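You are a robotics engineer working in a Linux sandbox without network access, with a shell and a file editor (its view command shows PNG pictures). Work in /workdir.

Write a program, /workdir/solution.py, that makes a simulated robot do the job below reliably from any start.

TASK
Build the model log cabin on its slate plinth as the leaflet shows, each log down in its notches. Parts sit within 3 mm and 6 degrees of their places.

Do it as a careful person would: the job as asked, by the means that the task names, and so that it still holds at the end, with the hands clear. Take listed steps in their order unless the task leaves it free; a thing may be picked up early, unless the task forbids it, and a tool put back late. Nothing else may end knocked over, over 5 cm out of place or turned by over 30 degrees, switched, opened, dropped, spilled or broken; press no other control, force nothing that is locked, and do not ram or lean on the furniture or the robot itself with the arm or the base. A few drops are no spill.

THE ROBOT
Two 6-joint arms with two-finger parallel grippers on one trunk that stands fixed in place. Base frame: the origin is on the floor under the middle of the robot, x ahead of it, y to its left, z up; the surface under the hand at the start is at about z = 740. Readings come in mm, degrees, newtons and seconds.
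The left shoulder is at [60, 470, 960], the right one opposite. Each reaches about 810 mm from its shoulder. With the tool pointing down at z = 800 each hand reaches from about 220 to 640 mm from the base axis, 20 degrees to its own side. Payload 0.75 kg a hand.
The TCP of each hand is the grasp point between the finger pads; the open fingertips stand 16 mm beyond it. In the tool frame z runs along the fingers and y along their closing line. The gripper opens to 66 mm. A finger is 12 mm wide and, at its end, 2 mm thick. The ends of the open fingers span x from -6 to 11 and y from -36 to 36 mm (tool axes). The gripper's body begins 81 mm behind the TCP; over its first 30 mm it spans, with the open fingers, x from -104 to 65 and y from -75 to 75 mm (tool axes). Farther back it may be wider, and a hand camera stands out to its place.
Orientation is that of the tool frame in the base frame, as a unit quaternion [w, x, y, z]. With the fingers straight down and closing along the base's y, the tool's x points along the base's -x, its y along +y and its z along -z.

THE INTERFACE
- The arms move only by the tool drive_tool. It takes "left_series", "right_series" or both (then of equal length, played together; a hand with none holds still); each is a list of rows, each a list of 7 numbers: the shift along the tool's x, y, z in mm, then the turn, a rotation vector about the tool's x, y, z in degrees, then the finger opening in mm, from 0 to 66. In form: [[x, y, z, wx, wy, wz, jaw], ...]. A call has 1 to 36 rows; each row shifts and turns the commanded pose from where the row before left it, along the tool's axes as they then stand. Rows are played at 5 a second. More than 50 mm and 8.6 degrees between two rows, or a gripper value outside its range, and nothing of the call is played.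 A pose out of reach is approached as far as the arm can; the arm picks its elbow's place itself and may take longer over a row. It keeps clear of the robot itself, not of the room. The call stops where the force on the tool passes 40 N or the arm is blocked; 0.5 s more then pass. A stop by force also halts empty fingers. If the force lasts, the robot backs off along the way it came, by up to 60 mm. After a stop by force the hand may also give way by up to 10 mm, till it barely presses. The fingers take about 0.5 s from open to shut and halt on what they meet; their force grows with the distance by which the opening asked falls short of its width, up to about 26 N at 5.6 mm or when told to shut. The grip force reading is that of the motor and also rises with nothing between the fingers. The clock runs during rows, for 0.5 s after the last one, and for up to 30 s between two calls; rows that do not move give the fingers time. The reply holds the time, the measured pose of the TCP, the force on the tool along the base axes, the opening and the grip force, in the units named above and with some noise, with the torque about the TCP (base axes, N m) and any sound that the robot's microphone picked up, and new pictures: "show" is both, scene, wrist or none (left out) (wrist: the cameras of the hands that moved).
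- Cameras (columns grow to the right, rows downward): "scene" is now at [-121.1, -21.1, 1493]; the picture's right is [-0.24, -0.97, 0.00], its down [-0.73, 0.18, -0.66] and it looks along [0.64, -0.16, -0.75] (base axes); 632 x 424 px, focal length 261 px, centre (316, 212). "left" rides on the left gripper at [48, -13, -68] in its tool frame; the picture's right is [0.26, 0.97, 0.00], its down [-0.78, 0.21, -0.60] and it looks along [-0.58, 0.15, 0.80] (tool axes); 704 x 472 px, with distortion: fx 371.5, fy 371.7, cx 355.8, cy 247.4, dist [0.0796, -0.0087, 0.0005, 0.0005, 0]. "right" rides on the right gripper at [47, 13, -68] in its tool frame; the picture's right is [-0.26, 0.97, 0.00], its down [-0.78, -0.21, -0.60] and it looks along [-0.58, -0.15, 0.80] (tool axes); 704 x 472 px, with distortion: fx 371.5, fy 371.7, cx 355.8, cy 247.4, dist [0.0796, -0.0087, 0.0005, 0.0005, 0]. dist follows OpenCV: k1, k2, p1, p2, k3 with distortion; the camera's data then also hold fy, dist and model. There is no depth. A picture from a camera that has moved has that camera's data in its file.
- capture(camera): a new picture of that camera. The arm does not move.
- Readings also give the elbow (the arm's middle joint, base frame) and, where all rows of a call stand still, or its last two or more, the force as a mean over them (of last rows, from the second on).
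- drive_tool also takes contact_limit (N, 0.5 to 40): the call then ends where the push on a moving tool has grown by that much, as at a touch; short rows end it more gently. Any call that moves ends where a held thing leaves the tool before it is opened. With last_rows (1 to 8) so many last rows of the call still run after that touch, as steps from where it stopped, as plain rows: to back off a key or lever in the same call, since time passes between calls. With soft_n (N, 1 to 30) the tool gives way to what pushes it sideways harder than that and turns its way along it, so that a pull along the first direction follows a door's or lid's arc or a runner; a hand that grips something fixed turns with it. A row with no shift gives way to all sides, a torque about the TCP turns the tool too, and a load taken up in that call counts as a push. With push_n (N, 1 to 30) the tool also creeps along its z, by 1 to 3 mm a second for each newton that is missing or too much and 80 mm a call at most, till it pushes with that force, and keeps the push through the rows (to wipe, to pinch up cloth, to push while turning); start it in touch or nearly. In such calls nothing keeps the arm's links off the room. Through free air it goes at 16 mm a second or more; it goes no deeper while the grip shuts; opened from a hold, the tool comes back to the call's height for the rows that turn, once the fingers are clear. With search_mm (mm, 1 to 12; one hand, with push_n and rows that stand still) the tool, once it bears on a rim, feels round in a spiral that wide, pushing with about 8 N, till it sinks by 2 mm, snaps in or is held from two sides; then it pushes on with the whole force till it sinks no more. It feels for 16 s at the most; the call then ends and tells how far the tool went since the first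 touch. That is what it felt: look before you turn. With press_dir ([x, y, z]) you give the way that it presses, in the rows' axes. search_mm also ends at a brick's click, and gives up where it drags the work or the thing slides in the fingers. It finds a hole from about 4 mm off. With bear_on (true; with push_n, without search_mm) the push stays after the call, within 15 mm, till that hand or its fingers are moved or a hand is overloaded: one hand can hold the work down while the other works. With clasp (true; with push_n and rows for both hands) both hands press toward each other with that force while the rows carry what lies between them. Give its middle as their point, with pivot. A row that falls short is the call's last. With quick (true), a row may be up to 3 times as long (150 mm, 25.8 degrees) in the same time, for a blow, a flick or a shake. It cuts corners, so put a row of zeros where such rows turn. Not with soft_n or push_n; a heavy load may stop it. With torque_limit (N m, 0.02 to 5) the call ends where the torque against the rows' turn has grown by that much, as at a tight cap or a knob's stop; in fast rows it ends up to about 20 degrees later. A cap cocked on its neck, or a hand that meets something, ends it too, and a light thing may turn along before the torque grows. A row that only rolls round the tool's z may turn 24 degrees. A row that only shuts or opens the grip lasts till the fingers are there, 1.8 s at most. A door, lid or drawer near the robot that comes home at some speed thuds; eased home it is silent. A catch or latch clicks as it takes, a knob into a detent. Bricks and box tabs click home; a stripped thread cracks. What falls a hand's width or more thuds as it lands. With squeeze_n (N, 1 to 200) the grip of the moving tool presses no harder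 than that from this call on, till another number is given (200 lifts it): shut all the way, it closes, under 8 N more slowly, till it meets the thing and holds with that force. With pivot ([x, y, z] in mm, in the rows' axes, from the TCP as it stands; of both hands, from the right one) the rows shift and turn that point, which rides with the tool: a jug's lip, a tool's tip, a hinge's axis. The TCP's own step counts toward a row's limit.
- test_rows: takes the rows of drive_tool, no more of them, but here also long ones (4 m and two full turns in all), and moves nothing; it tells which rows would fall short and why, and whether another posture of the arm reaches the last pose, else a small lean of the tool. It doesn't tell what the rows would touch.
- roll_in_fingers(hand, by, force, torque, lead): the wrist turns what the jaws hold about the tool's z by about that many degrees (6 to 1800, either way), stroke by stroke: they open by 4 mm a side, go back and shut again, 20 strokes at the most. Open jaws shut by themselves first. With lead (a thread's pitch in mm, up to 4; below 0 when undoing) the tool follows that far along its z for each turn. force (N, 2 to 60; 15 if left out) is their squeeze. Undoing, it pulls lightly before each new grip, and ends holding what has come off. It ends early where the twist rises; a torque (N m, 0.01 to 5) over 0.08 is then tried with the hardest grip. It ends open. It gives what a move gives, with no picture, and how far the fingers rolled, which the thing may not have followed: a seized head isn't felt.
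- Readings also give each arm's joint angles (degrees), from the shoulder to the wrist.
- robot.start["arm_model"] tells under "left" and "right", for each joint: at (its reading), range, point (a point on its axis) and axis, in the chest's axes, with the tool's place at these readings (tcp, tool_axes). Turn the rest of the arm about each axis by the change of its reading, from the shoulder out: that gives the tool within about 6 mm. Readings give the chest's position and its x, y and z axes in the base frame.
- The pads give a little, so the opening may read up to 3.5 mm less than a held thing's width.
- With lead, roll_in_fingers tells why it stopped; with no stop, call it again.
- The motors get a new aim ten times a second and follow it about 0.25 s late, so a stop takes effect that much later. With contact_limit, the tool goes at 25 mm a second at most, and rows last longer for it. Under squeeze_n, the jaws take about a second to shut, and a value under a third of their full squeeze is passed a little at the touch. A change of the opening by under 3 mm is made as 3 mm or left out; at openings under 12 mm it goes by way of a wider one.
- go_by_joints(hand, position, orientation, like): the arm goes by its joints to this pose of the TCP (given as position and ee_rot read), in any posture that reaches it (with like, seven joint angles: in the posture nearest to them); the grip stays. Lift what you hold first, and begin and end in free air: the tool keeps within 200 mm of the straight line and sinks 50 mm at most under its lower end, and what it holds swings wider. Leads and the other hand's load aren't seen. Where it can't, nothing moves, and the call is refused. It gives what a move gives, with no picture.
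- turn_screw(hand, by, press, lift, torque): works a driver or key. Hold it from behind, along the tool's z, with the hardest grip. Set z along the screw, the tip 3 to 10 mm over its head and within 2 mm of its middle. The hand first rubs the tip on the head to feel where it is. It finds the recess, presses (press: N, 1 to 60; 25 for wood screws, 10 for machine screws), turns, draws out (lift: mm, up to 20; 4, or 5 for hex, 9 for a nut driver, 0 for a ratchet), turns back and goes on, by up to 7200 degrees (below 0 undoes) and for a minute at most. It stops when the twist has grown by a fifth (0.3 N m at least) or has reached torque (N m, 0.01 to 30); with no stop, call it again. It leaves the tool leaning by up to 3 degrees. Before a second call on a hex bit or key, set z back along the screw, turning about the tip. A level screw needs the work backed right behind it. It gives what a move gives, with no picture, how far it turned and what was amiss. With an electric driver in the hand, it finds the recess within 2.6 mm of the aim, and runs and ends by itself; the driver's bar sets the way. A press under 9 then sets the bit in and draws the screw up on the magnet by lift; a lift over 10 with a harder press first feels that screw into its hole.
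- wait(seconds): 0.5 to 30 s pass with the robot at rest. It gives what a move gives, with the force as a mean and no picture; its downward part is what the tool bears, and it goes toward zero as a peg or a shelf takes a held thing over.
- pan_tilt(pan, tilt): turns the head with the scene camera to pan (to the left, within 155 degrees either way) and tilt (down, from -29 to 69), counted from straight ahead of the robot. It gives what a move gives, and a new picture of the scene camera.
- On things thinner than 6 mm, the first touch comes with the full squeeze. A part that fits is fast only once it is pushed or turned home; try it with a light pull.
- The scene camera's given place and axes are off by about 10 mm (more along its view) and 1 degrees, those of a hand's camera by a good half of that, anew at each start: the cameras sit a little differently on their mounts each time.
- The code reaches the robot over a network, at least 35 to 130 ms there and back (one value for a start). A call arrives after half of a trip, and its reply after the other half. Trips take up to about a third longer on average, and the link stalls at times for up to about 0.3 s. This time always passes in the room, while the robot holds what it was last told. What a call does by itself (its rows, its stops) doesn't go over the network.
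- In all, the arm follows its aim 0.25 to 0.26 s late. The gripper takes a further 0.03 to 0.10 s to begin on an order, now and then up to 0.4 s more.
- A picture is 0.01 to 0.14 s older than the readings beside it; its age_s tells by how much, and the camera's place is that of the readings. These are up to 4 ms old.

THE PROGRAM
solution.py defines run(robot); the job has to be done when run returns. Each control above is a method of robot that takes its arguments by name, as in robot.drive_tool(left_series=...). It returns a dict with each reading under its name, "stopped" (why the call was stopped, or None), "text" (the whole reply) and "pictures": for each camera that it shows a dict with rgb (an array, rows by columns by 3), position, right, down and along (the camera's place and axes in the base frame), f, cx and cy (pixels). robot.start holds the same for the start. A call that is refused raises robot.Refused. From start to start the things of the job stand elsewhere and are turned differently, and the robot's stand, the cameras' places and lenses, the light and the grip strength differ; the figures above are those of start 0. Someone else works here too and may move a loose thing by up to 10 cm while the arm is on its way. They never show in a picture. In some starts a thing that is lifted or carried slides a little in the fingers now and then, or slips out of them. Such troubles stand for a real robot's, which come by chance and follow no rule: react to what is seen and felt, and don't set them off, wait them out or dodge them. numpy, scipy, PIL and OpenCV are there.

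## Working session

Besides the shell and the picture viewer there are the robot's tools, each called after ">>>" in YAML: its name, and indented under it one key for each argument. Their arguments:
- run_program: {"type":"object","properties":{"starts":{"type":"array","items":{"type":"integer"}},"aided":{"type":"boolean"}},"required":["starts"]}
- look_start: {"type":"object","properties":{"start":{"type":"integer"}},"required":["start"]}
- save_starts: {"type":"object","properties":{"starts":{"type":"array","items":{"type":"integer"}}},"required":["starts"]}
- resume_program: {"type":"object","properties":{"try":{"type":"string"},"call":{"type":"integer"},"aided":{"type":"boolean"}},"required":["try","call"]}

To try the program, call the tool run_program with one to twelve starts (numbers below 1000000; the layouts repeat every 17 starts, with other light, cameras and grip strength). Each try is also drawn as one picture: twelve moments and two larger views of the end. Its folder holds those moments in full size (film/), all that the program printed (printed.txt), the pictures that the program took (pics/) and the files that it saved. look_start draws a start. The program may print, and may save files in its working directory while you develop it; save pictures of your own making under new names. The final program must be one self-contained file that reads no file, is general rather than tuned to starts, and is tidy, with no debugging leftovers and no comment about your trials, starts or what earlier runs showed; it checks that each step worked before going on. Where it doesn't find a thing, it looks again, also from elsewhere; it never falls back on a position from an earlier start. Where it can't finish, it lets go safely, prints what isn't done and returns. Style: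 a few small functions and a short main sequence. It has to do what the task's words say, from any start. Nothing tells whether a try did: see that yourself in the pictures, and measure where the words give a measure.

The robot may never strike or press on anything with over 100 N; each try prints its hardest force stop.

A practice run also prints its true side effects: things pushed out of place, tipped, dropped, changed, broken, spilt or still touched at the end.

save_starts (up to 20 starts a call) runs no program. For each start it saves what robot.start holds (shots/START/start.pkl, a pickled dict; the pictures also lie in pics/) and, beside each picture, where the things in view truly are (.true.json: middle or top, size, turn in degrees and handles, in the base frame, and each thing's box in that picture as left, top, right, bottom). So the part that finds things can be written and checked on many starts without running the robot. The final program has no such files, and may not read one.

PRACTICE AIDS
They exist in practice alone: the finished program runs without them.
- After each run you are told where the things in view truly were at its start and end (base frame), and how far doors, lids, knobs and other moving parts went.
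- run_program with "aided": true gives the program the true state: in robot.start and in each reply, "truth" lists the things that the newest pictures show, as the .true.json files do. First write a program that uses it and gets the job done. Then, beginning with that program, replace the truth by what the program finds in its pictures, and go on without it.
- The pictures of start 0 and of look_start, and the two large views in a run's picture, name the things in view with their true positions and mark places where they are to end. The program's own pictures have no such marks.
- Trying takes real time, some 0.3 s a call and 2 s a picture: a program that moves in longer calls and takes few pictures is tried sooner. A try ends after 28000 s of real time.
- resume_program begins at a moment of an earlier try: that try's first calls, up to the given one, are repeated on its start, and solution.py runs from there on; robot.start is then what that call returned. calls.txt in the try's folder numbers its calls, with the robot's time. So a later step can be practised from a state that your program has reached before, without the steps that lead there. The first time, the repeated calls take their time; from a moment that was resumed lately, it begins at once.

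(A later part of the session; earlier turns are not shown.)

View /workdir/dev/m0.png

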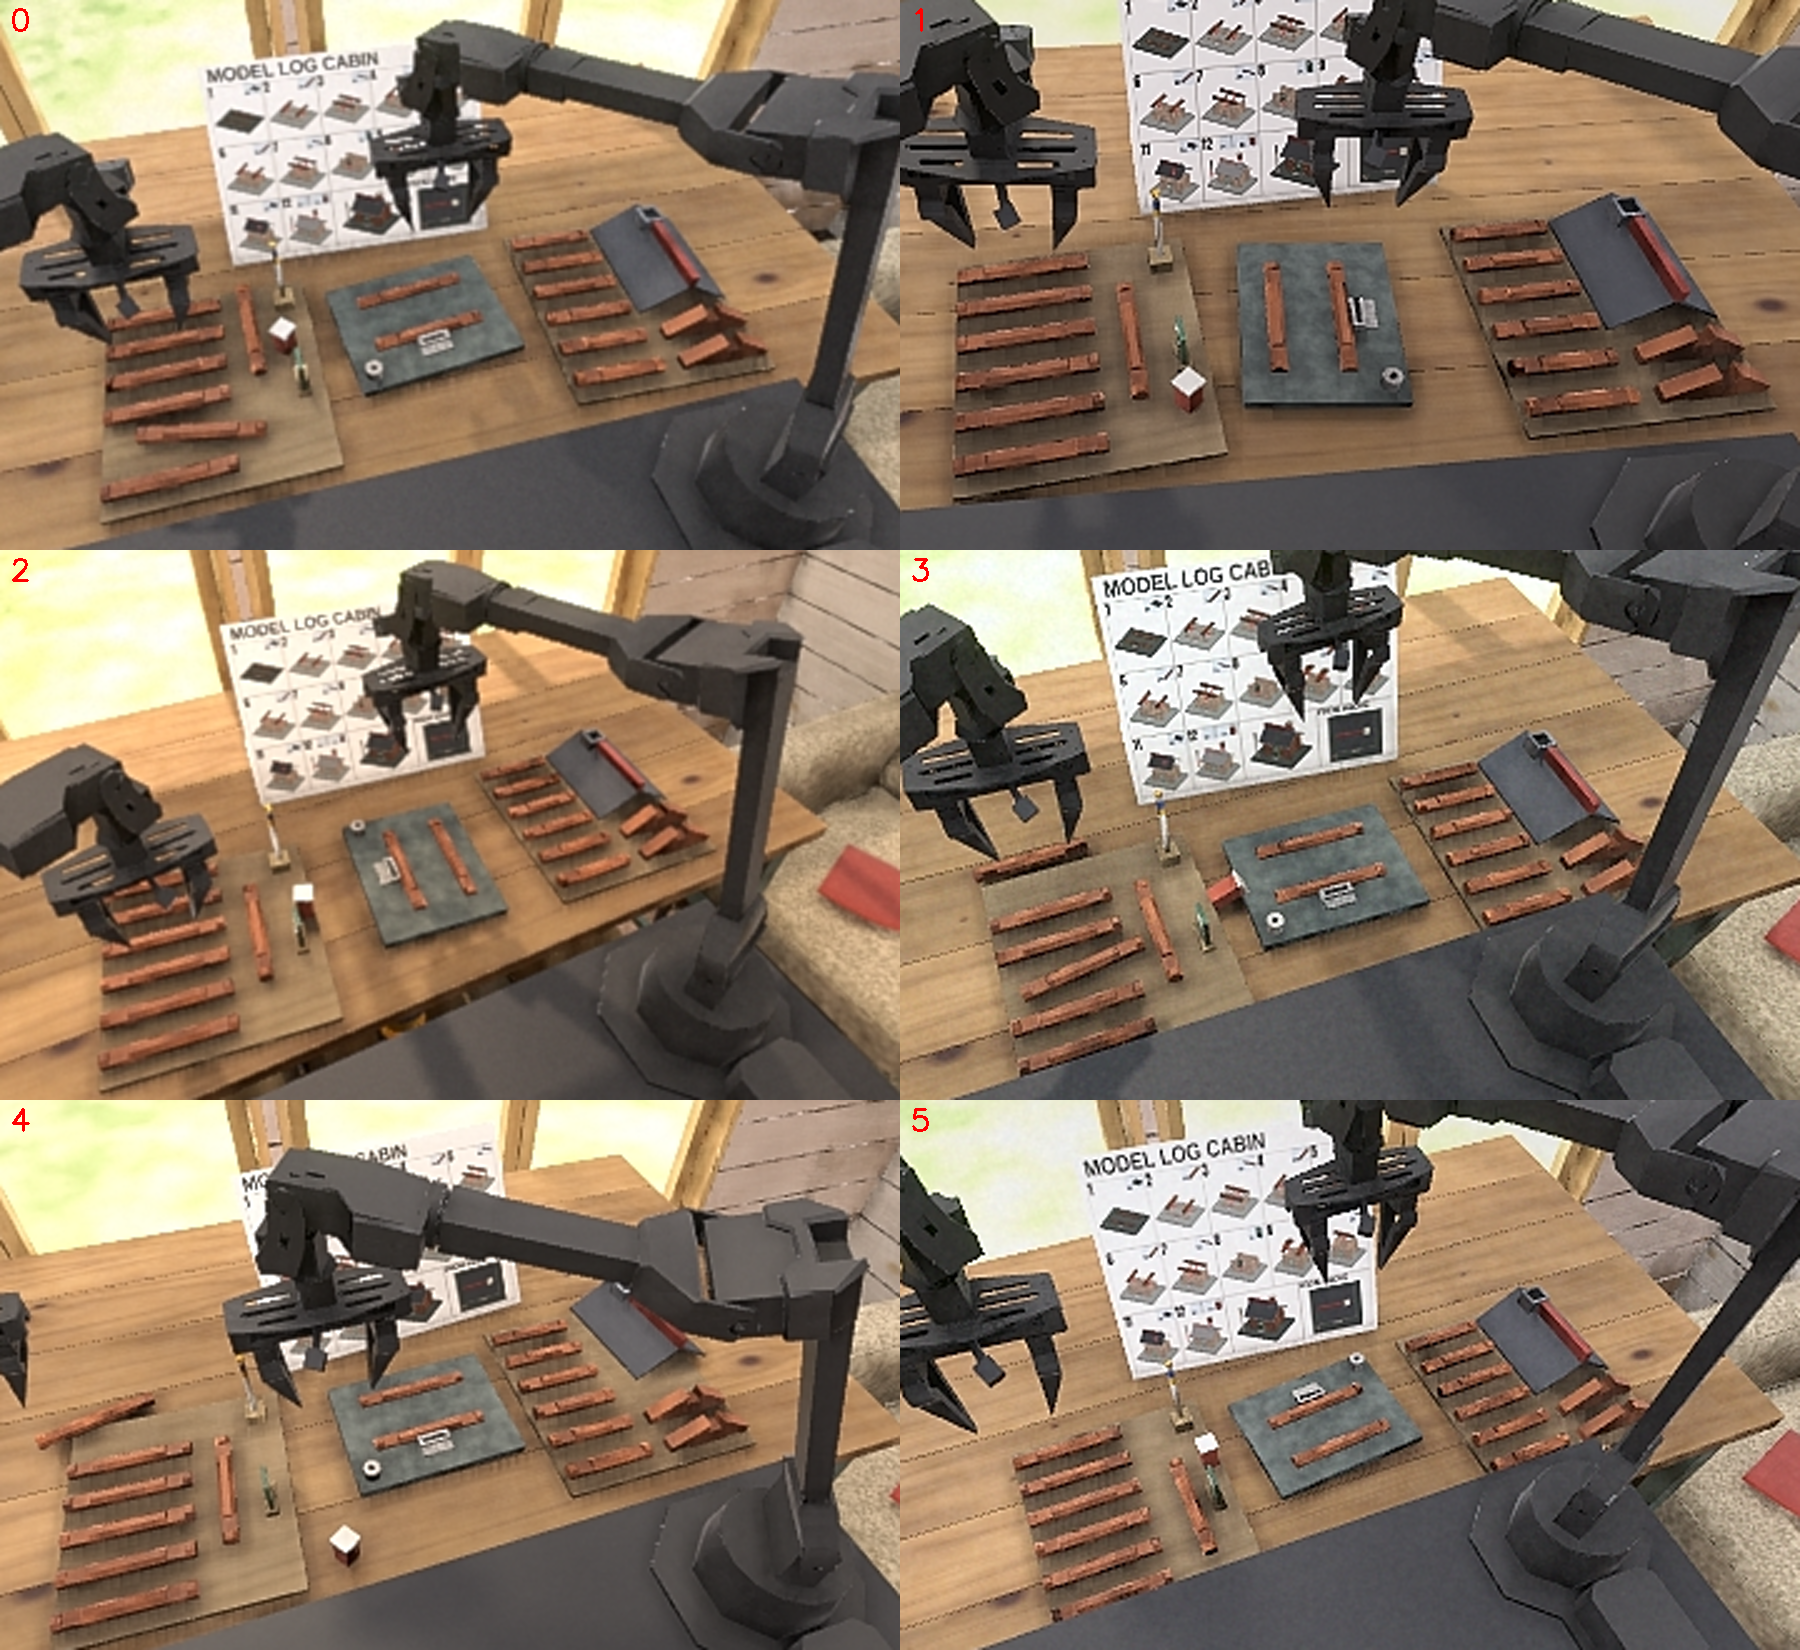

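View /workdir/dev/m1.png

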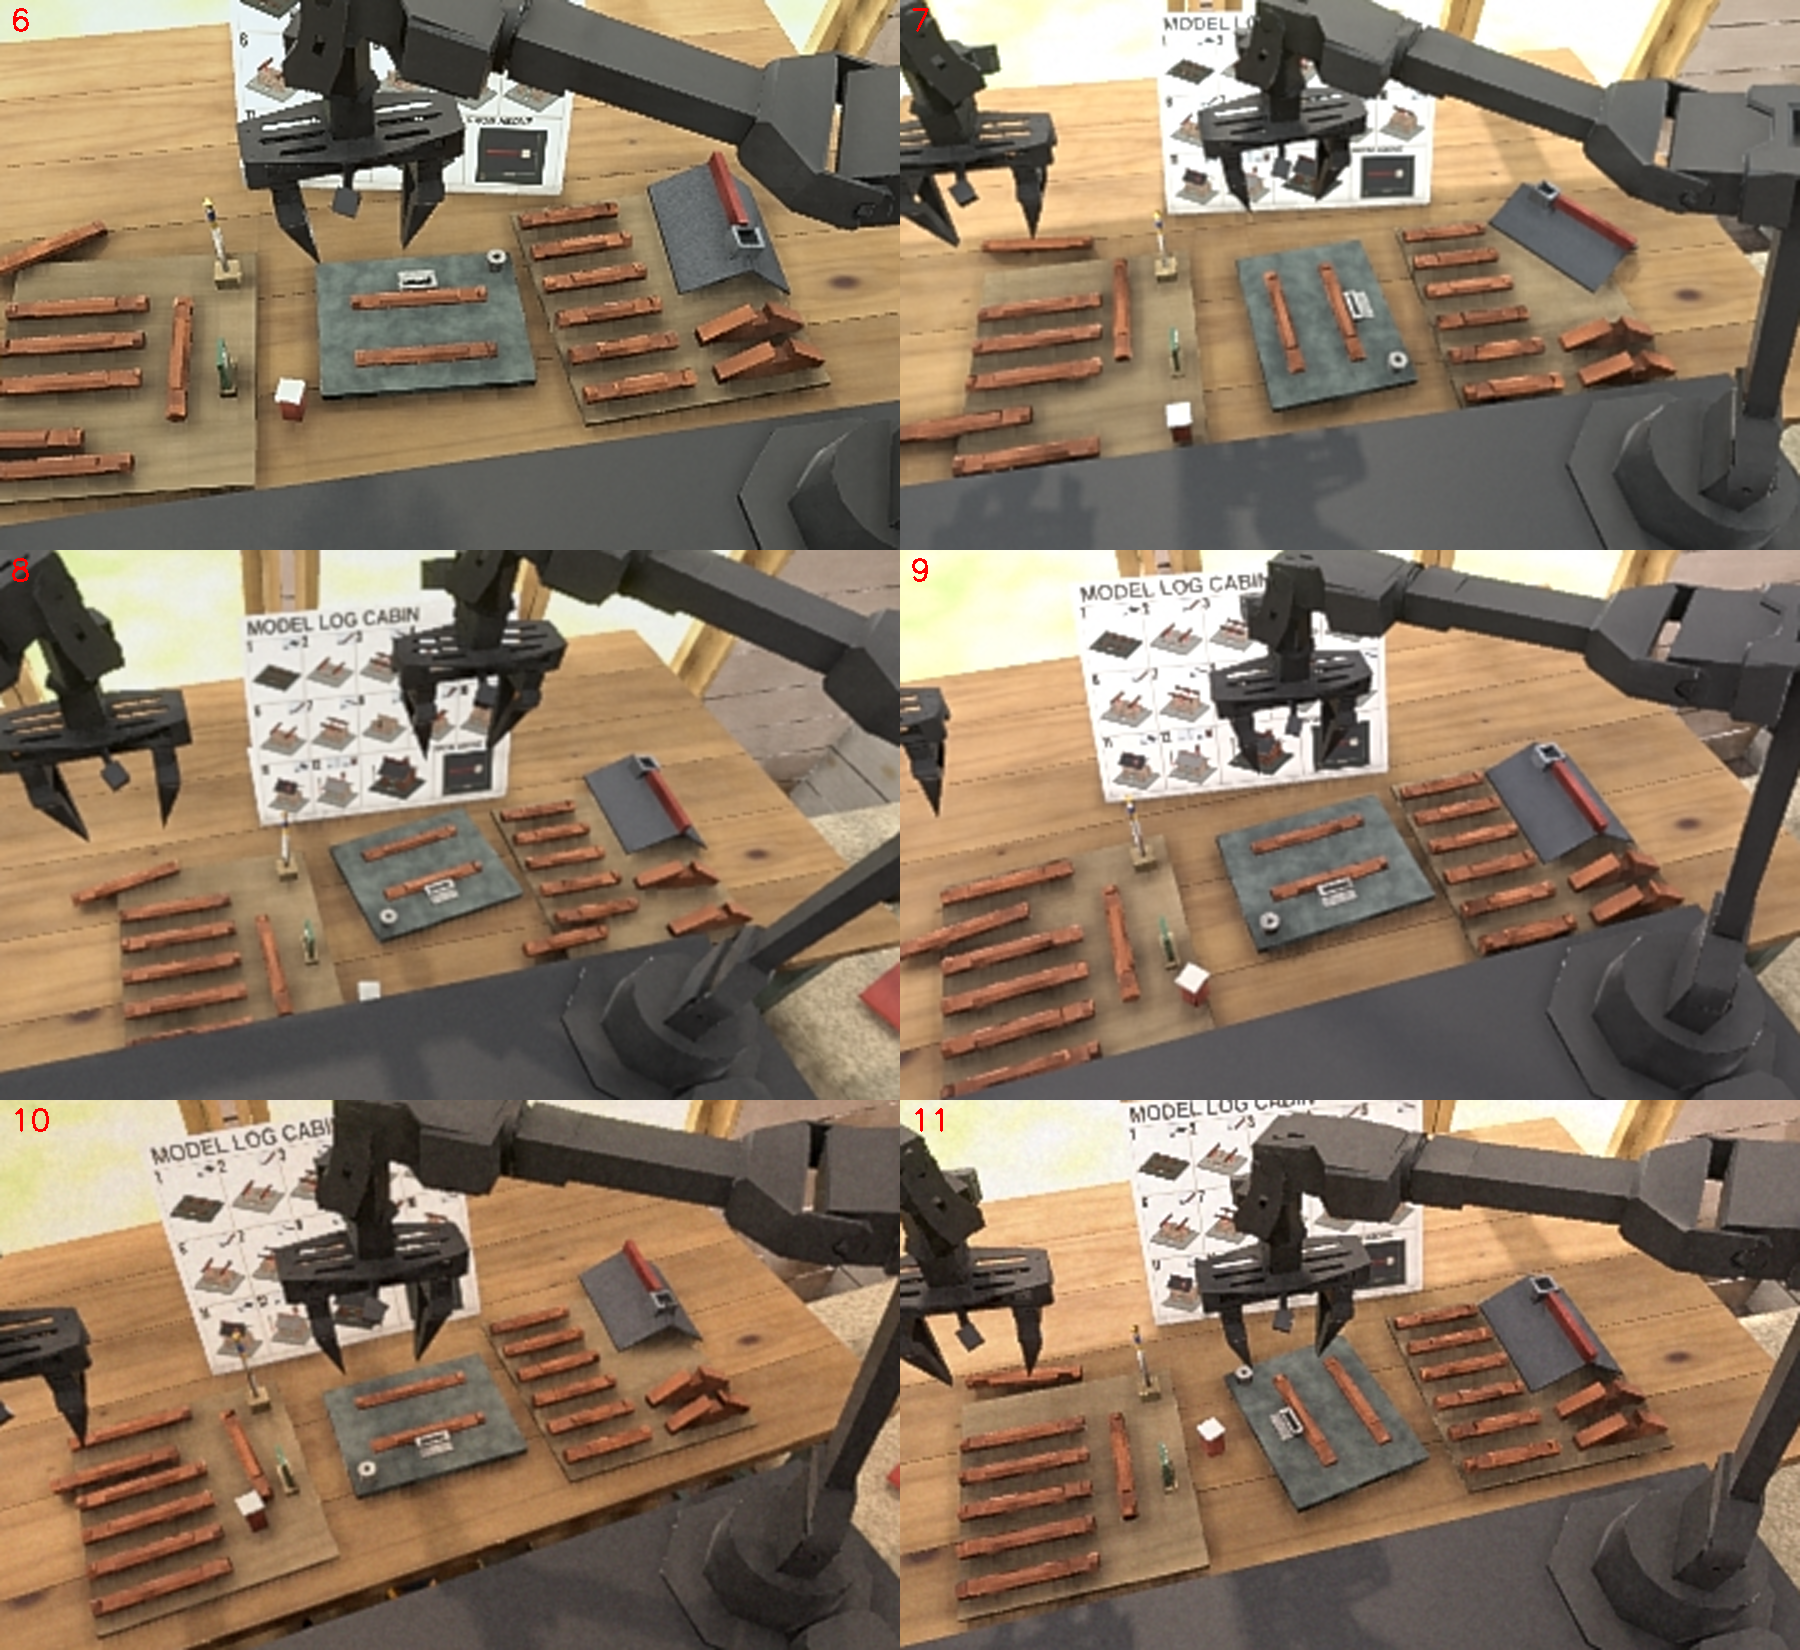

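View /workdir/dev/m2.png

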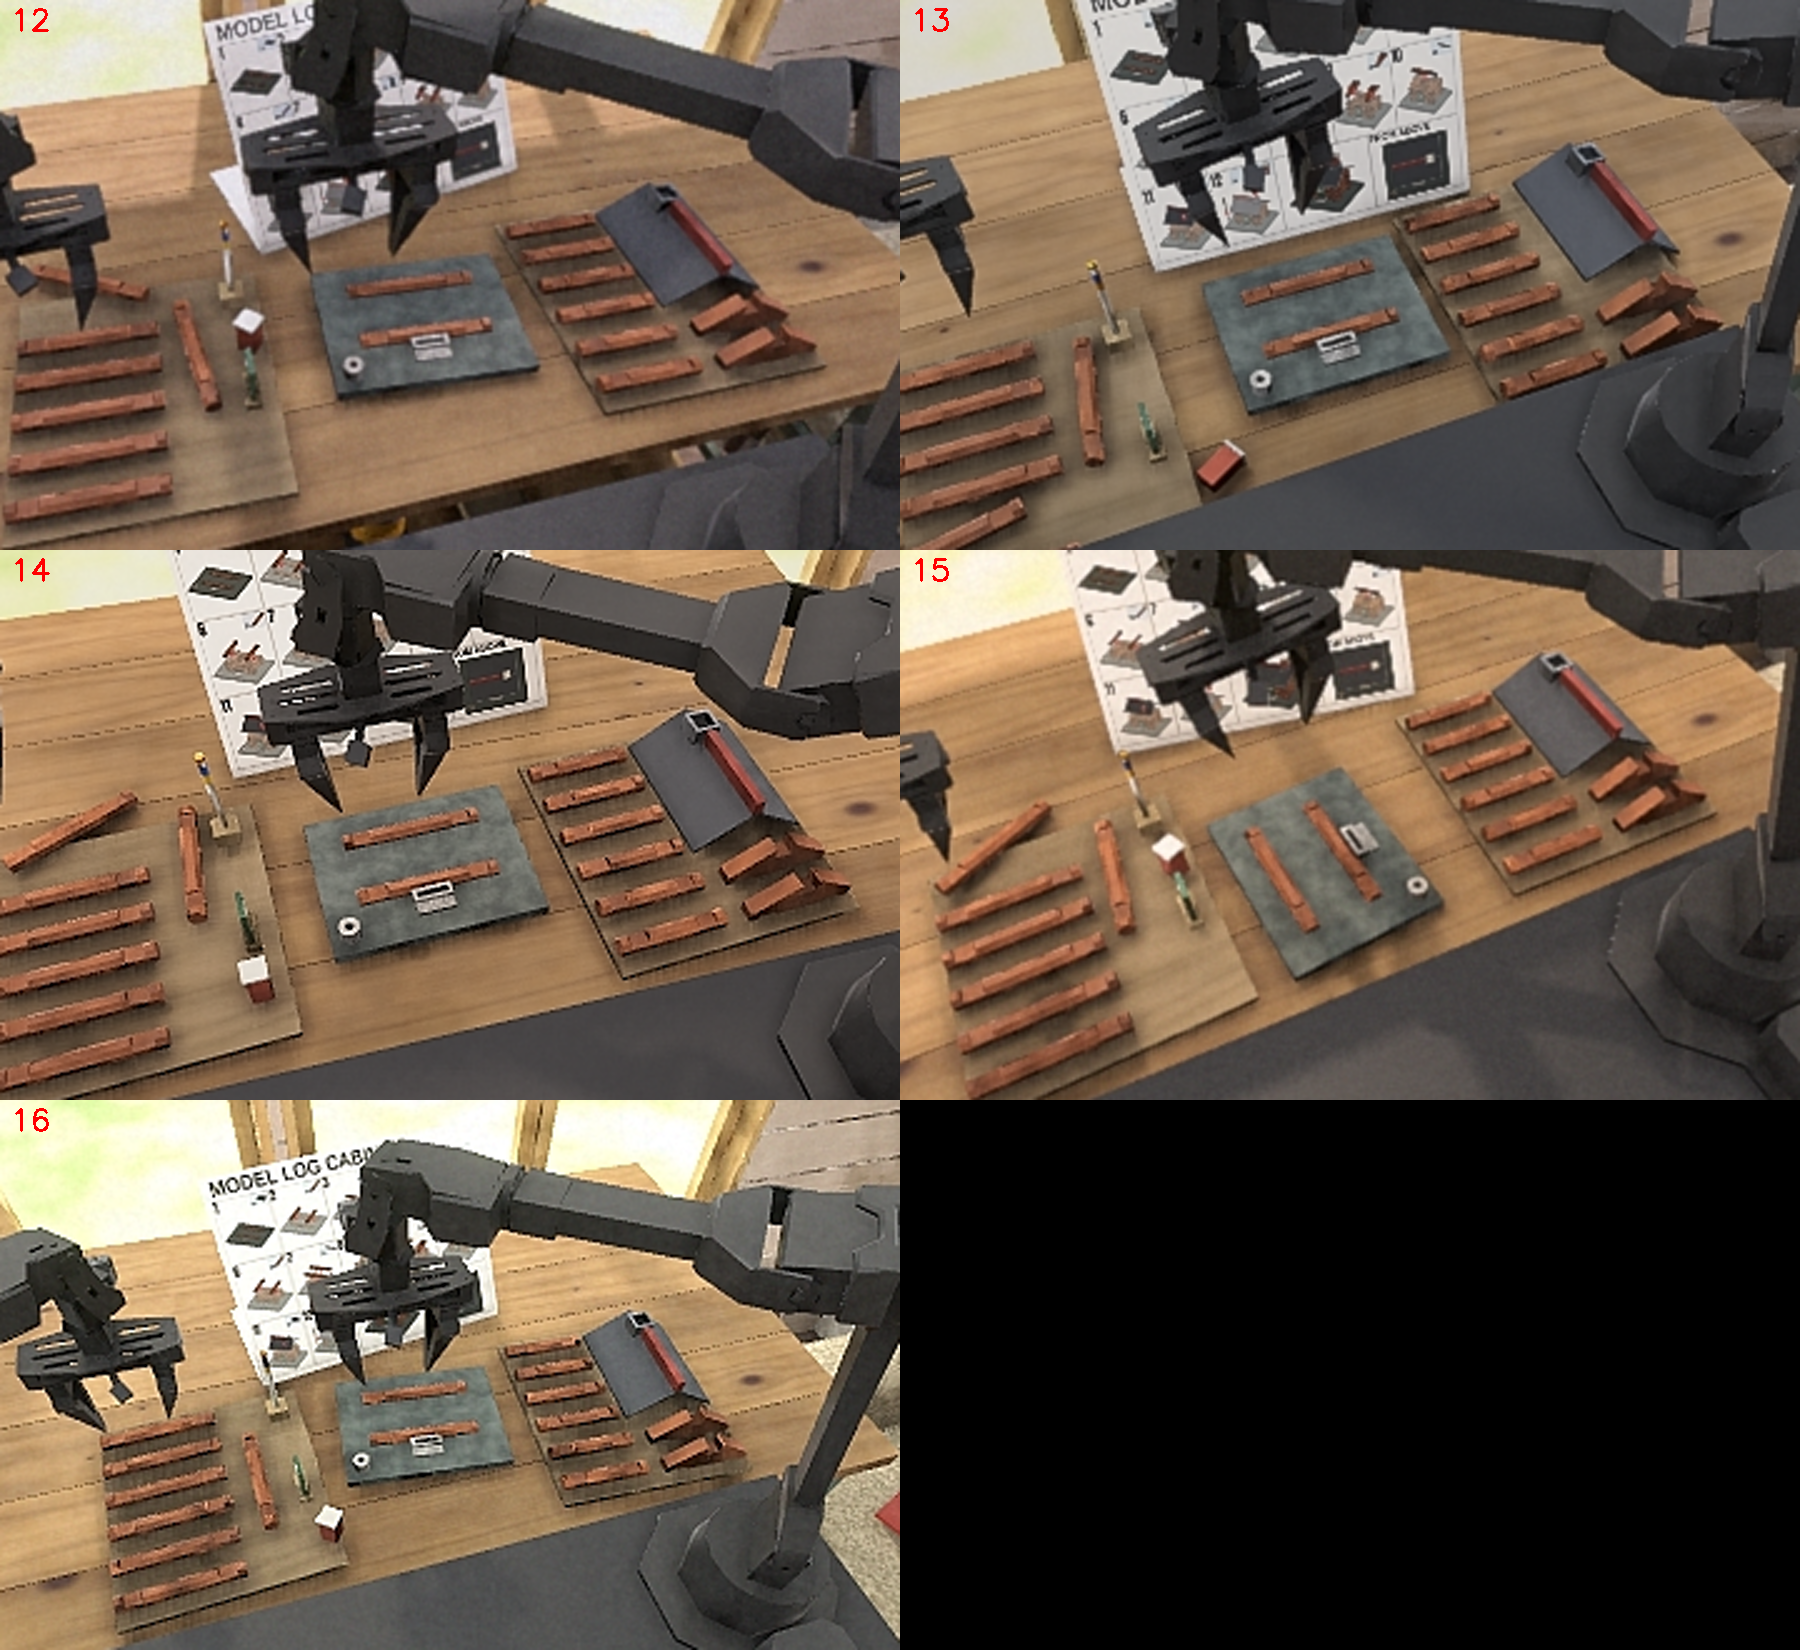

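```bash
cd /workdir && python3 -c "
import json,pickle,glob
names=set()
for s in range(17):
    t=json.load(open(f'shots/{s}/pics/000_scene.true.json'))['things']
    for c in ('left','right'):
        for x in json.load(open(f'shots/{s}/pics/000_{c}.true.json'))['things']: names.add(x['name'])
    d=pickle.load(open(f'shots/{s}/start.pkl','rb'))
    print(s,d['left_position'],d['right_position'],d['head pan, tilt'],'f',[d['pictures'][c]['f'] for c in ('scene','left','right')],d['pictures']['scene']['position'],d['pictures']['left']['dist'],d['pictures']['left']['rgb'].shape,d['pictures']['scene']['rgb'].shape)
    print('    ',[(*[int(v) for v in x['centre']],int(x['yaw']),x['tilt']) for x in t if x['name']=='long log'])
    print('    ',[(*[int(v) for v in x['centre']],int(x['yaw']),x['tilt']) for x in t if x['name']=='short log'], set(tuple(x['size']) for x in t))
print(names)
"
```

```text
0 [329.6, 128.8, 980.6] [405.7, -212.0, 986.0] [-13.8, 48.4] f [260.7, 371.5, 371.5] [-121.1  -21.1 1493. ] [ 0.0796 -0.0087  0.0005  0.0005  0.    ] (472, 704, 3) (424, 632, 3)
     [(269, 149, 759, -89, 0), (323, 109, 759, 80, 0), (373, 150, 759, -89, 0), (425, 150, 759, -89, 0), (477, 151, 759, -89, 0), (529, 151, 759, -89, 0), (475, 32, 759, -177, 0)]
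     [(278, -443, 759, -92, 0), (330, -445, 759, -92, 0), (382, -447, 759, -92, 0), (433, -450, 759, -92, 0), (485, -452, 759, -92, 0), (537, -454, 759, -92, 0)] {(125.0, 20.0, 19.0), (160.0, 20.0, 19.0), (125.0, 19.0, 45.0), (240.0, 190.0, 35.0)}
1 [330.2, 126.3, 1026.1] [399.0, -206.5, 981.1] [-5.2, 52.0] f [307.5, 371.5, 371.5] [-123.    -7.6 1487.6] [ 0.0796 -0.0087  0.0005  0.0005  0.    ] (472, 704, 3) (424, 632, 3)
     [(261, 145, 759, -85, 0), (313, 149, 759, -85, 0), (365, 154, 759, -85, 0), (417, 159, 759, -85, 0), (468, 164, 759, -85, 0), (520, 168, 759, -85, 0), (402, 35, 759, 5, 0)]
     [(270, -458, 759, -88, 0), (322, -456, 759, -88, 0), (374, -455, 759, -88, 0), (426, -453, 759, -88, 0), (478, -451, 759, -88, 0), (530, -449, 759, -88, 0)] {(125.0, 20.0, 19.0), (160.0, 20.0, 19.0), (125.0, 19.0, 45.0), (240.0, 190.0, 35.0)}
2 [348.6, 47.7, 953.7] [448.3, -316.0, 1007.4] [-25.0, 43.1] f [253.0, 371.5, 371.5] [-121.9  -39.7 1501.5] [ 0.0796 -0.0087  0.0005  0.0005  0.    ] (472, 704, 3) (424, 632, 3)
     [(321, 83, 759, -97, 0), (372, 77, 759, -97, 0), (424, 71, 759, -97, 0), (476, 65, 759, -97, 0), (527, 59, 759, -97, 0), (579, 53, 759, -97, 0), (436, -53, 759, -7, 0)]
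     [(328, -549, 759, -93, 0), (379, -551, 759, -93, 0), (431, -554, 759, -93, 0), (483, -556, 759, -93, 0), (535, -559, 759, -93, 0), (587, -562, 759, -93, 0)] {(125.0, 20.0, 19.0), (160.0, 20.0, 19.0), (125.0, 19.0, 45.0), (240.0, 190.0, 35.0)}
3 [350.7, 29.7, 986.7] [442.2, -329.7, 987.6] [-19.8, 59.0] f [258.8, 371.5, 371.5] [-136.   -25.6 1477.7] [ 0.0796 -0.0087  0.0005  0.0005  0.    ] (472, 704, 3) (424, 632, 3)
     [(225, 40, 759, -89, 0), (277, 42, 759, -89, 0), (332, 24, 759, 99, 0), (381, 44, 759, -89, 0), (433, 45, 759, -89, 0), (537, 57, 750, 92, 90), (358, -79, 759, 1, 0)]
     [(227, -555, 759, -92, 0), (279, -556, 759, -92, 0), (331, -558, 759, -92, 0), (382, -559, 759, -92, 0), (434, -561, 759, -92, 0), (486, -562, 759, -92, 0)] {(125.0, 20.0, 19.0), (160.0, 20.0, 19.0), (125.0, 19.0, 45.0), (240.0, 190.0, 35.0)}
4 [399.9, 249.6, 1002.1] [278.7, -74.9, 1049.5] [-18.9, 46.6] f [258.5, 371.5, 371.5] [-121.5  -29.3 1495.9] [ 0.0796 -0.0087  0.0005  0.0005  0.    ] (472, 704, 3) (424, 632, 3)
     [(270, 191, 759, -92, 0), (322, 189, 759, -92, 0), (374, 187, 759, -92, 0), (426, 185, 759, -92, 0), (478, 183, 759, -92, 0), (565, 228, 758, -71, 15), (395, 64, 759, -2, 0)]
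     [(280, -438, 759, -90, 0), (332, -438, 759, -90, 0), (384, -438, 759, -90, 0), (436, -438, 759, -90, 0), (488, -438, 759, -90, 0), (540, -438, 759, -90, 0)] {(125.0, 20.0, 19.0), (160.0, 20.0, 19.0), (125.0, 19.0, 45.0), (240.0, 190.0, 35.0)}
5 [280.8, 68.1, 1069.9] [399.4, -326.7, 1019.1] [-21.5, 63.1] f [239.1, 371.5, 371.5] [-142.   -25.5 1472.6] [ 0.0796 -0.0087  0.0005  0.0005  0.    ] (472, 704, 3) (424, 632, 3)
     [(223, 66, 759, -89, 0), (275, 67, 759, -89, 0), (327, 68, 759, -89, 0), (379, 69, 759, -89, 0), (431, 70, 759, -89, 0), (483, 71, 759, -89, 0), (320, -72, 759, 1, 0)]
     [(225, -564, 759, -88, 0), (277, -562, 759, -88, 0), (329, -560, 759, -88, 0), (381, -558, 759, -88, 0), (433, -556, 759, -88, 0), (485, -554, 759, -88, 0)] {(125.0, 20.0, 19.0), (160.0, 20.0, 19.0), (125.0, 19.0, 45.0), (240.0, 190.0, 35.0)}
6 [363.5, 357.4, 1061.2] [282.8, -51.4, 1038.5] [-9.0, 58.5] f [316.1, 371.5, 371.5] [-131.7  -11.9 1478.4] [ 0.0796 -0.0087  0.0005  0.0005  0.    ] (472, 704, 3) (424, 632, 3)
     [(271, 278, 759, -94, 0), (312, 330, 759, 83, 0), (375, 270, 759, -94, 0), (426, 266, 759, -94, 0), (478, 262, 759, -94, 0), (576, 310, 757, -63, 9), (391, 146, 759, -4, 0)]
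     [(274, -352, 759, -88, 0), (326, -350, 759, -88, 0), (378, -348, 759, -88, 0), (430, -347, 759, -88, 0), (482, -345, 759, -88, 0), (534, -343, 759, -88, 0)] {(125.0, 20.0, 19.0), (160.0, 20.0, 19.0), (125.0, 19.0, 45.0), (240.0, 190.0, 35.0)}
7 [312.8, 166.0, 1054.7] [335.4, -107.5, 1036.3] [-7.8, 47.3] f [260.2, 371.5, 371.5] [-118.2  -12.1 1494.7] [ 0.0796 -0.0087  0.0005  0.0005  0.    ] (472, 704, 3) (424, 632, 3)
     [(225, 198, 759, -89, 0), (275, 279, 759, 92, 0), (329, 201, 759, -89, 0), (381, 202, 759, -89, 0), (433, 203, 759, -89, 0), (557, 219, 750, 85, 180), (418, 94, 759, -179, 0)]
     [(230, -388, 759, -90, 0), (282, -388, 759, -90, 0), (334, -388, 759, -90, 0), (386, -388, 759, -90, 0), (438, -388, 759, -90, 0), (490, -388, 759, -90, 0)] {(125.0, 20.0, 19.0), (160.0, 20.0, 19.0), (125.0, 19.0, 45.0), (240.0, 190.0, 35.0)}
8 [281.8, 65.1, 1080.6] [321.8, -267.7, 1081.0] [-13.7, 57.4] f [244.0, 371.5, 371.5] [-131.5  -18.4 1479.8] [ 0.0796 -0.0087  0.0005  0.0005  0.    ] (472, 704, 3) (424, 632, 3)
     [(211, 63, 759, -90, 0), (263, 63, 759, -90, 0), (315, 63, 759, -90, 0), (367, 62, 759, -90, 0), (419, 62, 759, -90, 0), (480, 130, 759, -78, 0), (295, -59, 759, 2, 0)]
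     [(244, -471, 759, -87, 0), (282, -538, 759, -90, 0), (334, -538, 759, -90, 0), (386, -538, 759, -90, 0), (438, -538, 759, -90, 0), (490, -538, 759, -90, 0)] {(125.0, 20.0, 19.0), (160.0, 20.0, 19.0), (125.0, 19.0, 45.0), (240.0, 190.0, 35.0)}
9 [370.5, 193.5, 1030.0] [376.4, -179.9, 998.1] [-16.0, 49.9] f [279.5, 371.5, 371.5] [-123.6  -23.9 1490.7] [ 0.0796 -0.0087  0.0005  0.0005  0.    ] (472, 704, 3) (424, 632, 3)
     [(218, 160, 759, -88, 0), (270, 162, 759, -88, 0), (322, 165, 759, -88, 0), (374, 167, 759, -88, 0), (418, 228, 759, -82, 0), (478, 171, 759, -88, 0), (354, 44, 759, 2, 0)]
     [(230, -438, 759, -90, 0), (282, -438, 759, -90, 0), (334, -438, 759, -90, 0), (386, -438, 759, -90, 0), (438, -438, 759, -90, 0), (490, -438, 759, -90, 0)] {(125.0, 20.0, 19.0), (160.0, 20.0, 19.0), (125.0, 19.0, 45.0), (240.0, 190.0, 35.0)}
10 [318.7, 154.2, 1046.3] [320.4, -148.5, 1044.1] [-22.1, 57.9] f [274.3, 371.5, 371.5] [-135.6  -29.  1479.2] [ 0.0796 -0.0087  0.0005  0.0005  0.    ] (472, 704, 3) (424, 632, 3)
     [(327, 143, 759, -89, 0), (379, 144, 759, -89, 0), (431, 144, 759, -89, 0), (483, 145, 759, -89, 0), (524, 175, 759, 90, 0), (587, 146, 759, -89, 0), (486, 10, 759, -173, 0)]
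     [(326, -445, 759, -91, 0), (378, -446, 759, -91, 0), (430, -447, 759, -91, 0), (482, -449, 759, -91, 0), (534, -450, 759, -91, 0), (586, -451, 759, -91, 0)] {(125.0, 20.0, 19.0), (160.0, 20.0, 19.0), (125.0, 19.0, 45.0), (240.0, 190.0, 35.0)}
11 [330.5, 125.1, 1033.9] [322.8, -143.1, 997.0] [-13.9, 55.0] f [273.8, 371.5, 371.5] [-128.6  -19.3 1483.2] [ 0.0796 -0.0087  0.0005  0.0005  0.    ] (472, 704, 3) (424, 632, 3)
     [(262, 171, 759, -90, 0), (314, 171, 759, -90, 0), (366, 170, 759, -90, 0), (418, 170, 759, -90, 0), (470, 170, 759, -90, 0), (580, 166, 750, 82, 90), (391, 48, 759, 0, 0)]
     [(280, -438, 759, -90, 0), (332, -438, 759, -90, 0), (384, -438, 759, -90, 0), (436, -438, 759, -90, 0), (488, -438, 759, -90, 0), (540, -438, 759, -90, 0)] {(125.0, 20.0, 19.0), (160.0, 20.0, 19.0), (125.0, 19.0, 45.0), (240.0, 190.0, 35.0)}
12 [343.7, 81.1, 1003.3] [315.0, -160.5, 1055.1] [-15.8, 45.4] f [313.7, 371.5, 371.5] [-118.9  -25.  1497.8] [ 0.0796 -0.0087  0.0005  0.0005  0.    ] (472, 704, 3) (424, 632, 3)
     [(324, 88, 759, -92, 0), (376, 86, 759, -92, 0), (428, 84, 759, -92, 0), (480, 82, 759, -92, 0), (532, 79, 759, -92, 0), (627, 75, 757, 56, 9), (481, -38, 759, -174, 0)]
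     [(324, -535, 759, -91, 0), (376, -536, 759, -91, 0), (428, -536, 759, -91, 0), (480, -537, 759, -91, 0), (532, -538, 759, -91, 0), (584, -538, 759, -91, 0)] {(125.0, 20.0, 19.0), (160.0, 20.0, 19.0), (125.0, 19.0, 45.0), (240.0, 190.0, 35.0)}
13 [326.7, 134.6, 1009.1] [323.9, -139.3, 1008.8] [-21.1, 61.5] f [319.6, 371.5, 371.5] [-139.7  -26.  1474.6] [ 0.0796 -0.0087  0.0005  0.0005  0.    ] (472, 704, 3) (424, 632, 3)
     [(210, 176, 759, -91, 0), (263, 218, 759, 100, 0), (314, 174, 759, -91, 0), (366, 173, 759, -91, 0), (418, 172, 759, -91, 0), (470, 171, 759, -91, 0), (381, 50, 759, 172, 0)]
     [(230, -438, 759, -90, 0), (282, -438, 759, -90, 0), (334, -438, 759, -90, 0), (386, -438, 759, -90, 0), (438, -438, 759, -90, 0), (490, -438, 759, -90, 0)] {(125.0, 20.0, 19.0), (160.0, 20.0, 19.0), (125.0, 19.0, 45.0), (240.0, 190.0, 35.0)}
14 [347.3, 232.5, 1054.3] [345.2, -66.4, 984.3] [-14.0, 56.4] f [324.3, 371.5, 371.5] [-130.4  -19.1 1481.3] [ 0.0796 -0.0087  0.0005  0.0005  0.    ] (472, 704, 3) (424, 632, 3)
     [(274, 250, 759, -87, 0), (326, 253, 759, -87, 0), (378, 256, 759, -87, 0), (430, 259, 759, -87, 0), (482, 262, 759, -87, 0), (575, 265, 757, -57, 10), (492, 134, 759, 1, 0)]
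     [(271, -355, 759, -86, 0), (322, -352, 759, -86, 0), (374, -348, 759, -86, 0), (426, -344, 759, -86, 0), (478, -341, 759, -86, 0), (530, -337, 759, -86, 0)] {(125.0, 20.0, 19.0), (160.0, 20.0, 19.0), (125.0, 19.0, 45.0), (240.0, 190.0, 35.0)}
15 [372.5, 188.7, 984.4] [327.8, -130.6, 1044.8] [-25.4, 51.0] f [309.8, 371.5, 371.5] [-129.7  -36.6 1489.1] [ 0.0796 -0.0087  0.0005  0.0005  0.    ] (472, 704, 3) (424, 632, 3)
     [(272, 145, 759, -87, 0), (324, 148, 759, -87, 0), (376, 150, 759, -87, 0), (427, 153, 759, -87, 0), (479, 155, 759, -87, 0), (564, 161, 758, 126, 11), (461, 41, 759, -3, 0)]
     [(280, -438, 759, -90, 0), (332, -438, 759, -90, 0), (384, -438, 759, -90, 0), (436, -438, 759, -90, 0), (488, -438, 759, -90, 0), (540, -438, 759, -90, 0)] {(125.0, 20.0, 19.0), (160.0, 20.0, 19.0), (125.0, 19.0, 45.0), (240.0, 190.0, 35.0)}
16 [392.5, 140.5, 953.1] [323.1, -142.7, 1020.8] [-16.6, 54.6] f [257.1, 371.5, 371.5] [-129.1  -23.2 1483.8] [ 0.0796 -0.0087  0.0005  0.0005  0.    ] (472, 704, 3) (424, 632, 3)
     [(270, 148, 759, -87, 0), (322, 150, 759, -87, 0), (374, 152, 759, -87, 0), (426, 155, 759, -87, 0), (478, 157, 759, -87, 0), (530, 159, 759, -87, 0), (405, 32, 759, 3, 0)]
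     [(278, -434, 759, -94, 0), (330, -437, 759, -94, 0), (382, -441, 759, -94, 0), (434, -444, 759, -94, 0), (486, -447, 759, -94, 0), (538, -450, 759, -94, 0)] {(125.0, 20.0, 19.0), (160.0, 20.0, 19.0), (125.0, 19.0, 45.0), (240.0, 190.0, 35.0)}
{'cabin plinth', 'long log', 'gable', 'short log'}
```

```bash
cd /workdir && which gcc g++ cc; python3 -m pip list 2>/dev/null | head -40
cat > dev/base0.py <<'EOF'
import numpy as np, pickle, time, os
from scipy.spatial.transform import Rotation as Rot
def pose(p,R):
    T=np.eye(4);T[:3,:3]=R;T[:3,3]=p;return T
def rv(v): return Rot.from_rotvec(np.radians(v)).as_matrix()
DOWN=np.diag([-1.,1,-1])
def down(p,yaw=0,pitch=0,roll=0):
    return pose(p,rv([0,0,yaw])@rv([0,-pitch,0])@rv([roll,0,0])@DOWN)
def read(r,h):
    q=r[h+'_ee_rot'];return pose(r[h+'_position'],Rot.from_quat([*q[1:],q[0]]).as_matrix())
LOG=[]
class Arm:
    def __init__(s,robot,h):
        s.robot,s.h=robot,h;s.T=read(robot.start,h);s.cmd=s.T.copy();s.jaw=66
    def rows(s,goal,step=30,turn=7):
        d=goal[:3,3]-s.cmd[:3,3];w=Rot.from_matrix(s.cmd[:3,:3].T@goal[:3,:3]).as_rotvec(degrees=True)
        n=max(1,int(np.ceil(max(np.linalg.norm(d)/step,np.linalg.norm(w)/turn))))
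        out=[]
        for i in range(n):
            R=s.cmd[:3,:3]@rv(w*i/n)
            out.append([*map(float,R.T@d/n),*map(float,w/n),s.jaw])
        s.cmd=goal.copy()
        return out
    def drive(s,rows,**k):
        r=s.robot.drive_tool(**{s.h+'_series':rows},**k);s.T=read(r,s.h);LOG.append((s.h,s.cmd.copy(),r));return r
    def go(s,goal,step=30,turn=7,rest=2,**k):
        r=s.drive(s.rows(goal,step,turn)+[[0]*6+[s.jaw]]*rest,**k)
        e=s.T[:3,3]-s.cmd[:3,3];w=Rot.from_matrix(s.T[:3,:3]@s.cmd[:3,:3].T).as_rotvec(degrees=True)
        print(len(LOG),s.h,'t',r['time'],'cmd',s.cmd[:3,3].round(1),'err',e.round(1),w.round(1),'F',r[s.h+'_wrist_force'],r[s.h+'_joint angles'],r[s.h+'_finger_gap'],r['stopped'])
        return r
def dump(): pickle.dump(LOG,open('log.pkl','wb'))
EOF
cat dev/base0.py > solution.py; cat >> solution.py <<'EOF'
def run(robot):
    print(os.getcwd(), os.cpu_count())
    R=Arm(robot,'right');L=Arm(robot,'left')
    t=time.time()
    for i in range(3): r=R.go(R.cmd)
    print(r['text']);print(r.keys(),time.time()-t)
    for y in (-110,-190,-270):
        for x,z in ((520,900),(570,990)):
            R.go(down([x,y,z],10,25),show='wrist')
    print(time.time()-t)
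    R.go(down([400,-200,950],0,0),show='wrist')
    for d in ([1,0,0],)*8+([-1,0,0],)*8+([0,1,0],)*8+([0,-1,0],)*8+([0,0,1],)*8+([0,0,-1],)*8:
        g=R.cmd.copy();g[:3,3]+=d;R.go(g,rest=0)
    print(time.time()-t)
    dump()
EOF
```

```text
which: no gcc in (/usr/local/sbin:/usr/local/bin:/usr/sbin:/usr/bin:/sbin:/bin)
which: no g++ in (/usr/local/sbin:/usr/local/bin:/usr/sbin:/usr/bin:/sbin:/bin)
which: no cc in (/usr/local/sbin:/usr/local/bin:/usr/sbin:/usr/bin:/sbin:/bin)
```

>>> run_program:
  starts: [0]
  aided: true

```text
start 0: the program ran to its end; ended at 57 s after 58 calls; force stops 0; side effects: none; picture: runs/003_start0/film.png
truly, at the start (base frame, mm): cabin plinth middle [436.0, -211.0, 757.0], turned -85.0 degrees; short log middle [278.0, -443.0, 759.0], turned -92.0 degrees; long log middle [269.0, 149.0, 759.0], turned -89.0 degrees; short log middle [330.0, -445.0, 759.0], turned -92.0 degrees; long log middle [323.0, 109.0, 759.0], turned 80.0 degrees; short log middle [382.0, -447.0, 759.0], turned -92.0 degrees; long log middle [373.0, 150.0, 759.0], turned -89.0 degrees; short log middle [433.0, -450.0, 759.0], turned -92.0 degrees; long log middle [425.0, 150.0, 759.0], turned -89.0 degrees; short log middle [485.0, -452.0, 759.0], turned -92.0 degrees; long log middle [477.0, 151.0, 759.0], turned -89.0 degrees; short log middle [537.0, -454.0, 759.0], turned -92.0 degrees; long log middle [529.0, 151.0, 759.0], turned -89.0 degrees; gable middle [271.0, -597.0, 772.0], turned -92.0 degrees; gable middle [323.0, -599.0, 772.0], turned -92.0 degrees; long log middle [475.0, 32.0, 759.0], turned -177.0 degrees
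truly, at the end (base frame, mm): cabin plinth middle [436.0, -211.0, 757.0], turned -85.0 degrees; short log middle [278.0, -443.0, 759.0], turned -92.0 degrees; long log middle [269.0, 149.0, 759.0], turned -89.0 degrees; short log middle [330.0, -445.0, 759.0], turned -92.0 degrees; long log middle [323.0, 109.0, 759.0], turned 80.0 degrees; short log middle [382.0, -447.0, 759.0], turned -92.0 degrees; long log middle [373.0, 150.0, 759.0], turned -89.0 degrees; short log middle [433.0, -450.0, 759.0], turned -92.0 degrees; long log middle [425.0, 150.0, 759.0], turned -89.0 degrees; short log middle [485.0, -452.0, 759.0], turned -92.0 degrees; long log middle [477.0, 151.0, 759.0], turned -89.0 degrees; short log middle [537.0, -454.0, 759.0], turned -92.0 degrees; long log middle [529.0, 151.0, 759.0], turned -89.0 degrees; gable middle [271.0, -597.0, 772.0], turned -92.0 degrees; gable middle [323.0, -599.0, 772.0], turned -92.0 degrees; long log middle [475.0, 32.0, 759.0], turned -177.0 degrees
2.6 -5.1] [-0.6  0.3  0.2] F [5.7, 4.8, -0.7] [38.9, 18.0, 0.0, 88.0, -0.2, 74.7, 38.7] 65.9 None
43 right t 44.8 cmd [ 400. -200.  951.] err [-0.5  2.4 -6.2] [-0.6  0.3  0.2] F [4.5, 3.2, -0.6] [38.9, 18.0, 0.0, 88.0, -0.2, 74.7, 38.7] 65.9 None
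44 right t 45.7 cmd [ 400. -200.  952.] err [-0.5  1.8 -7.1] [-0.7  0.5  0.2] F [3.4, 2.2, -1.8] [38.8, 17.9, 0.0, 88.0, -0.2, 74.9, 38.6] 65.9 None
45 right t 46.5 cmd [ 400. -200.  953.] err [-0.8  1.3 -6.9] [-0.6  0.3  0.2] F [2.6, 3.9, -1.0] [38.8, 17.8, 0.0, 88.0, -0.2, 75.0, 38.6] 65.9 None
46 right t 47.3 cmd [ 400. -200.  954.] err [-1.4  1.  -6.8] [-0.7  0.5  0.2] F [2.3, 2.7, -1.2] [38.8, 17.6, 0.0, 88.0, -0.2, 75.2, 38.6] 65.9 None
47 right t 48.1 cmd [ 400. -200.  955.] err [-1.8  0.5 -7.8] [-0.8  0.6  0.2] F [0.6, 1.4, -2.7] [38.7, 17.6, 0.0, 88.0, -0.2, 75.4, 38.6] 65.9 None
48 right t 48.9 cmd [ 400. -200.  956.] err [-2.2 -0.2 -8.8] [-0.9  0.8  0.2] F [1.0, 1.5, -3.1] [38.7, 17.6, 0.0, 88.0, -0.2, 75.6, 38.6] 65.9 None
49 right t 49.7 cmd [ 400. -200.  957.] err [-2.3 -0.3 -9.3] [-1.   0.8  0.2] F [0.6, 0.3, -3.2] [38.7, 17.6, 0.0, 87.9, -0.2, 75.8, 38.6] 65.9 None
50 right t 50.5 cmd [ 400. -200.  958.] err [-2.6 -0.2 -8.4] [-1.   0.8  0.2] F [0.6, 0.5, -4.1] [38.7, 17.5, 0.0, 87.8, -0.2, 76.0, 38.6] 65.9 None
51 right t 51.4 cmd [ 400. -200.  957.] err [-2.3  0.1 -6.9] [-0.9  0.8  0.2] F [-0.1, 0.4, -3.7] [38.7, 17.5, 0.0, 87.7, -0.2, 76.0, 38.6] 65.9 None
52 right t 52.2 cmd [ 400. -200.  956.] err [-2.3  0.1 -5.9] [-0.9  0.8  0.2] F [2.5, 2.4, -1.8] [38.7, 17.5, 0.0, 87.7, -0.2, 76.0, 38.6] 65.9 None
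53 right t 53.0 cmd [ 400. -200.  955.] err [-2.1  0.1 -5.1] [-0.9  0.7  0.2] F [1.1, 1.8, -1.9] [38.7, 17.5, 0.0, 87.7, -0.2, 75.9, 38.6] 65.9 None
54 right t 53.8 cmd [ 400. -200.  954.] err [-1.7  0.4 -4.2] [-0.8  0.6  0.2] F [1.9, 3.1, -1.5] [38.7, 17.5, 0.0, 87.7, -0.2, 75.8, 38.6] 65.9 None
55 right t 54.6 cmd [ 400. -200.  953.] err [-1.1  0.8 -3.3] [-0.6  0.3  0.2] F [4.1, 2.6, -0.4] [38.7, 17.5, 0.0, 87.7, -0.2, 75.6, 38.6] 65.9 None
56 right t 55.5 cmd [ 400. -200.  952.] err [-0.8  1.1 -2.3] [-0.6  0.3  0.2] F [3.4, 3.0, 0.4] [38.7, 17.5, 0.0, 87.7, -0.2, 75.4, 38.6] 65.9 None
57 right t 56.3 cmd [ 400. -200.  951.] err [-0.2  1.4 -1.6] [-0.5  0.2  0.2] F [4.8, 3.8, 0.4] [38.7, 17.5, 0.0, 87.8, -0.2, 75.2, 38.6] 65.9 None
58 right t 57.1 cmd [ 400. -200.  950.] err [ 0.   1.6 -0.7] [-0.3  0.2  0.2] F [4.8, 3.8, -0.9] [38.7, 17.5, 0.0, 87.8, -0.2, 75.1, 38.6] 65.9 None
38.164937019348145
```

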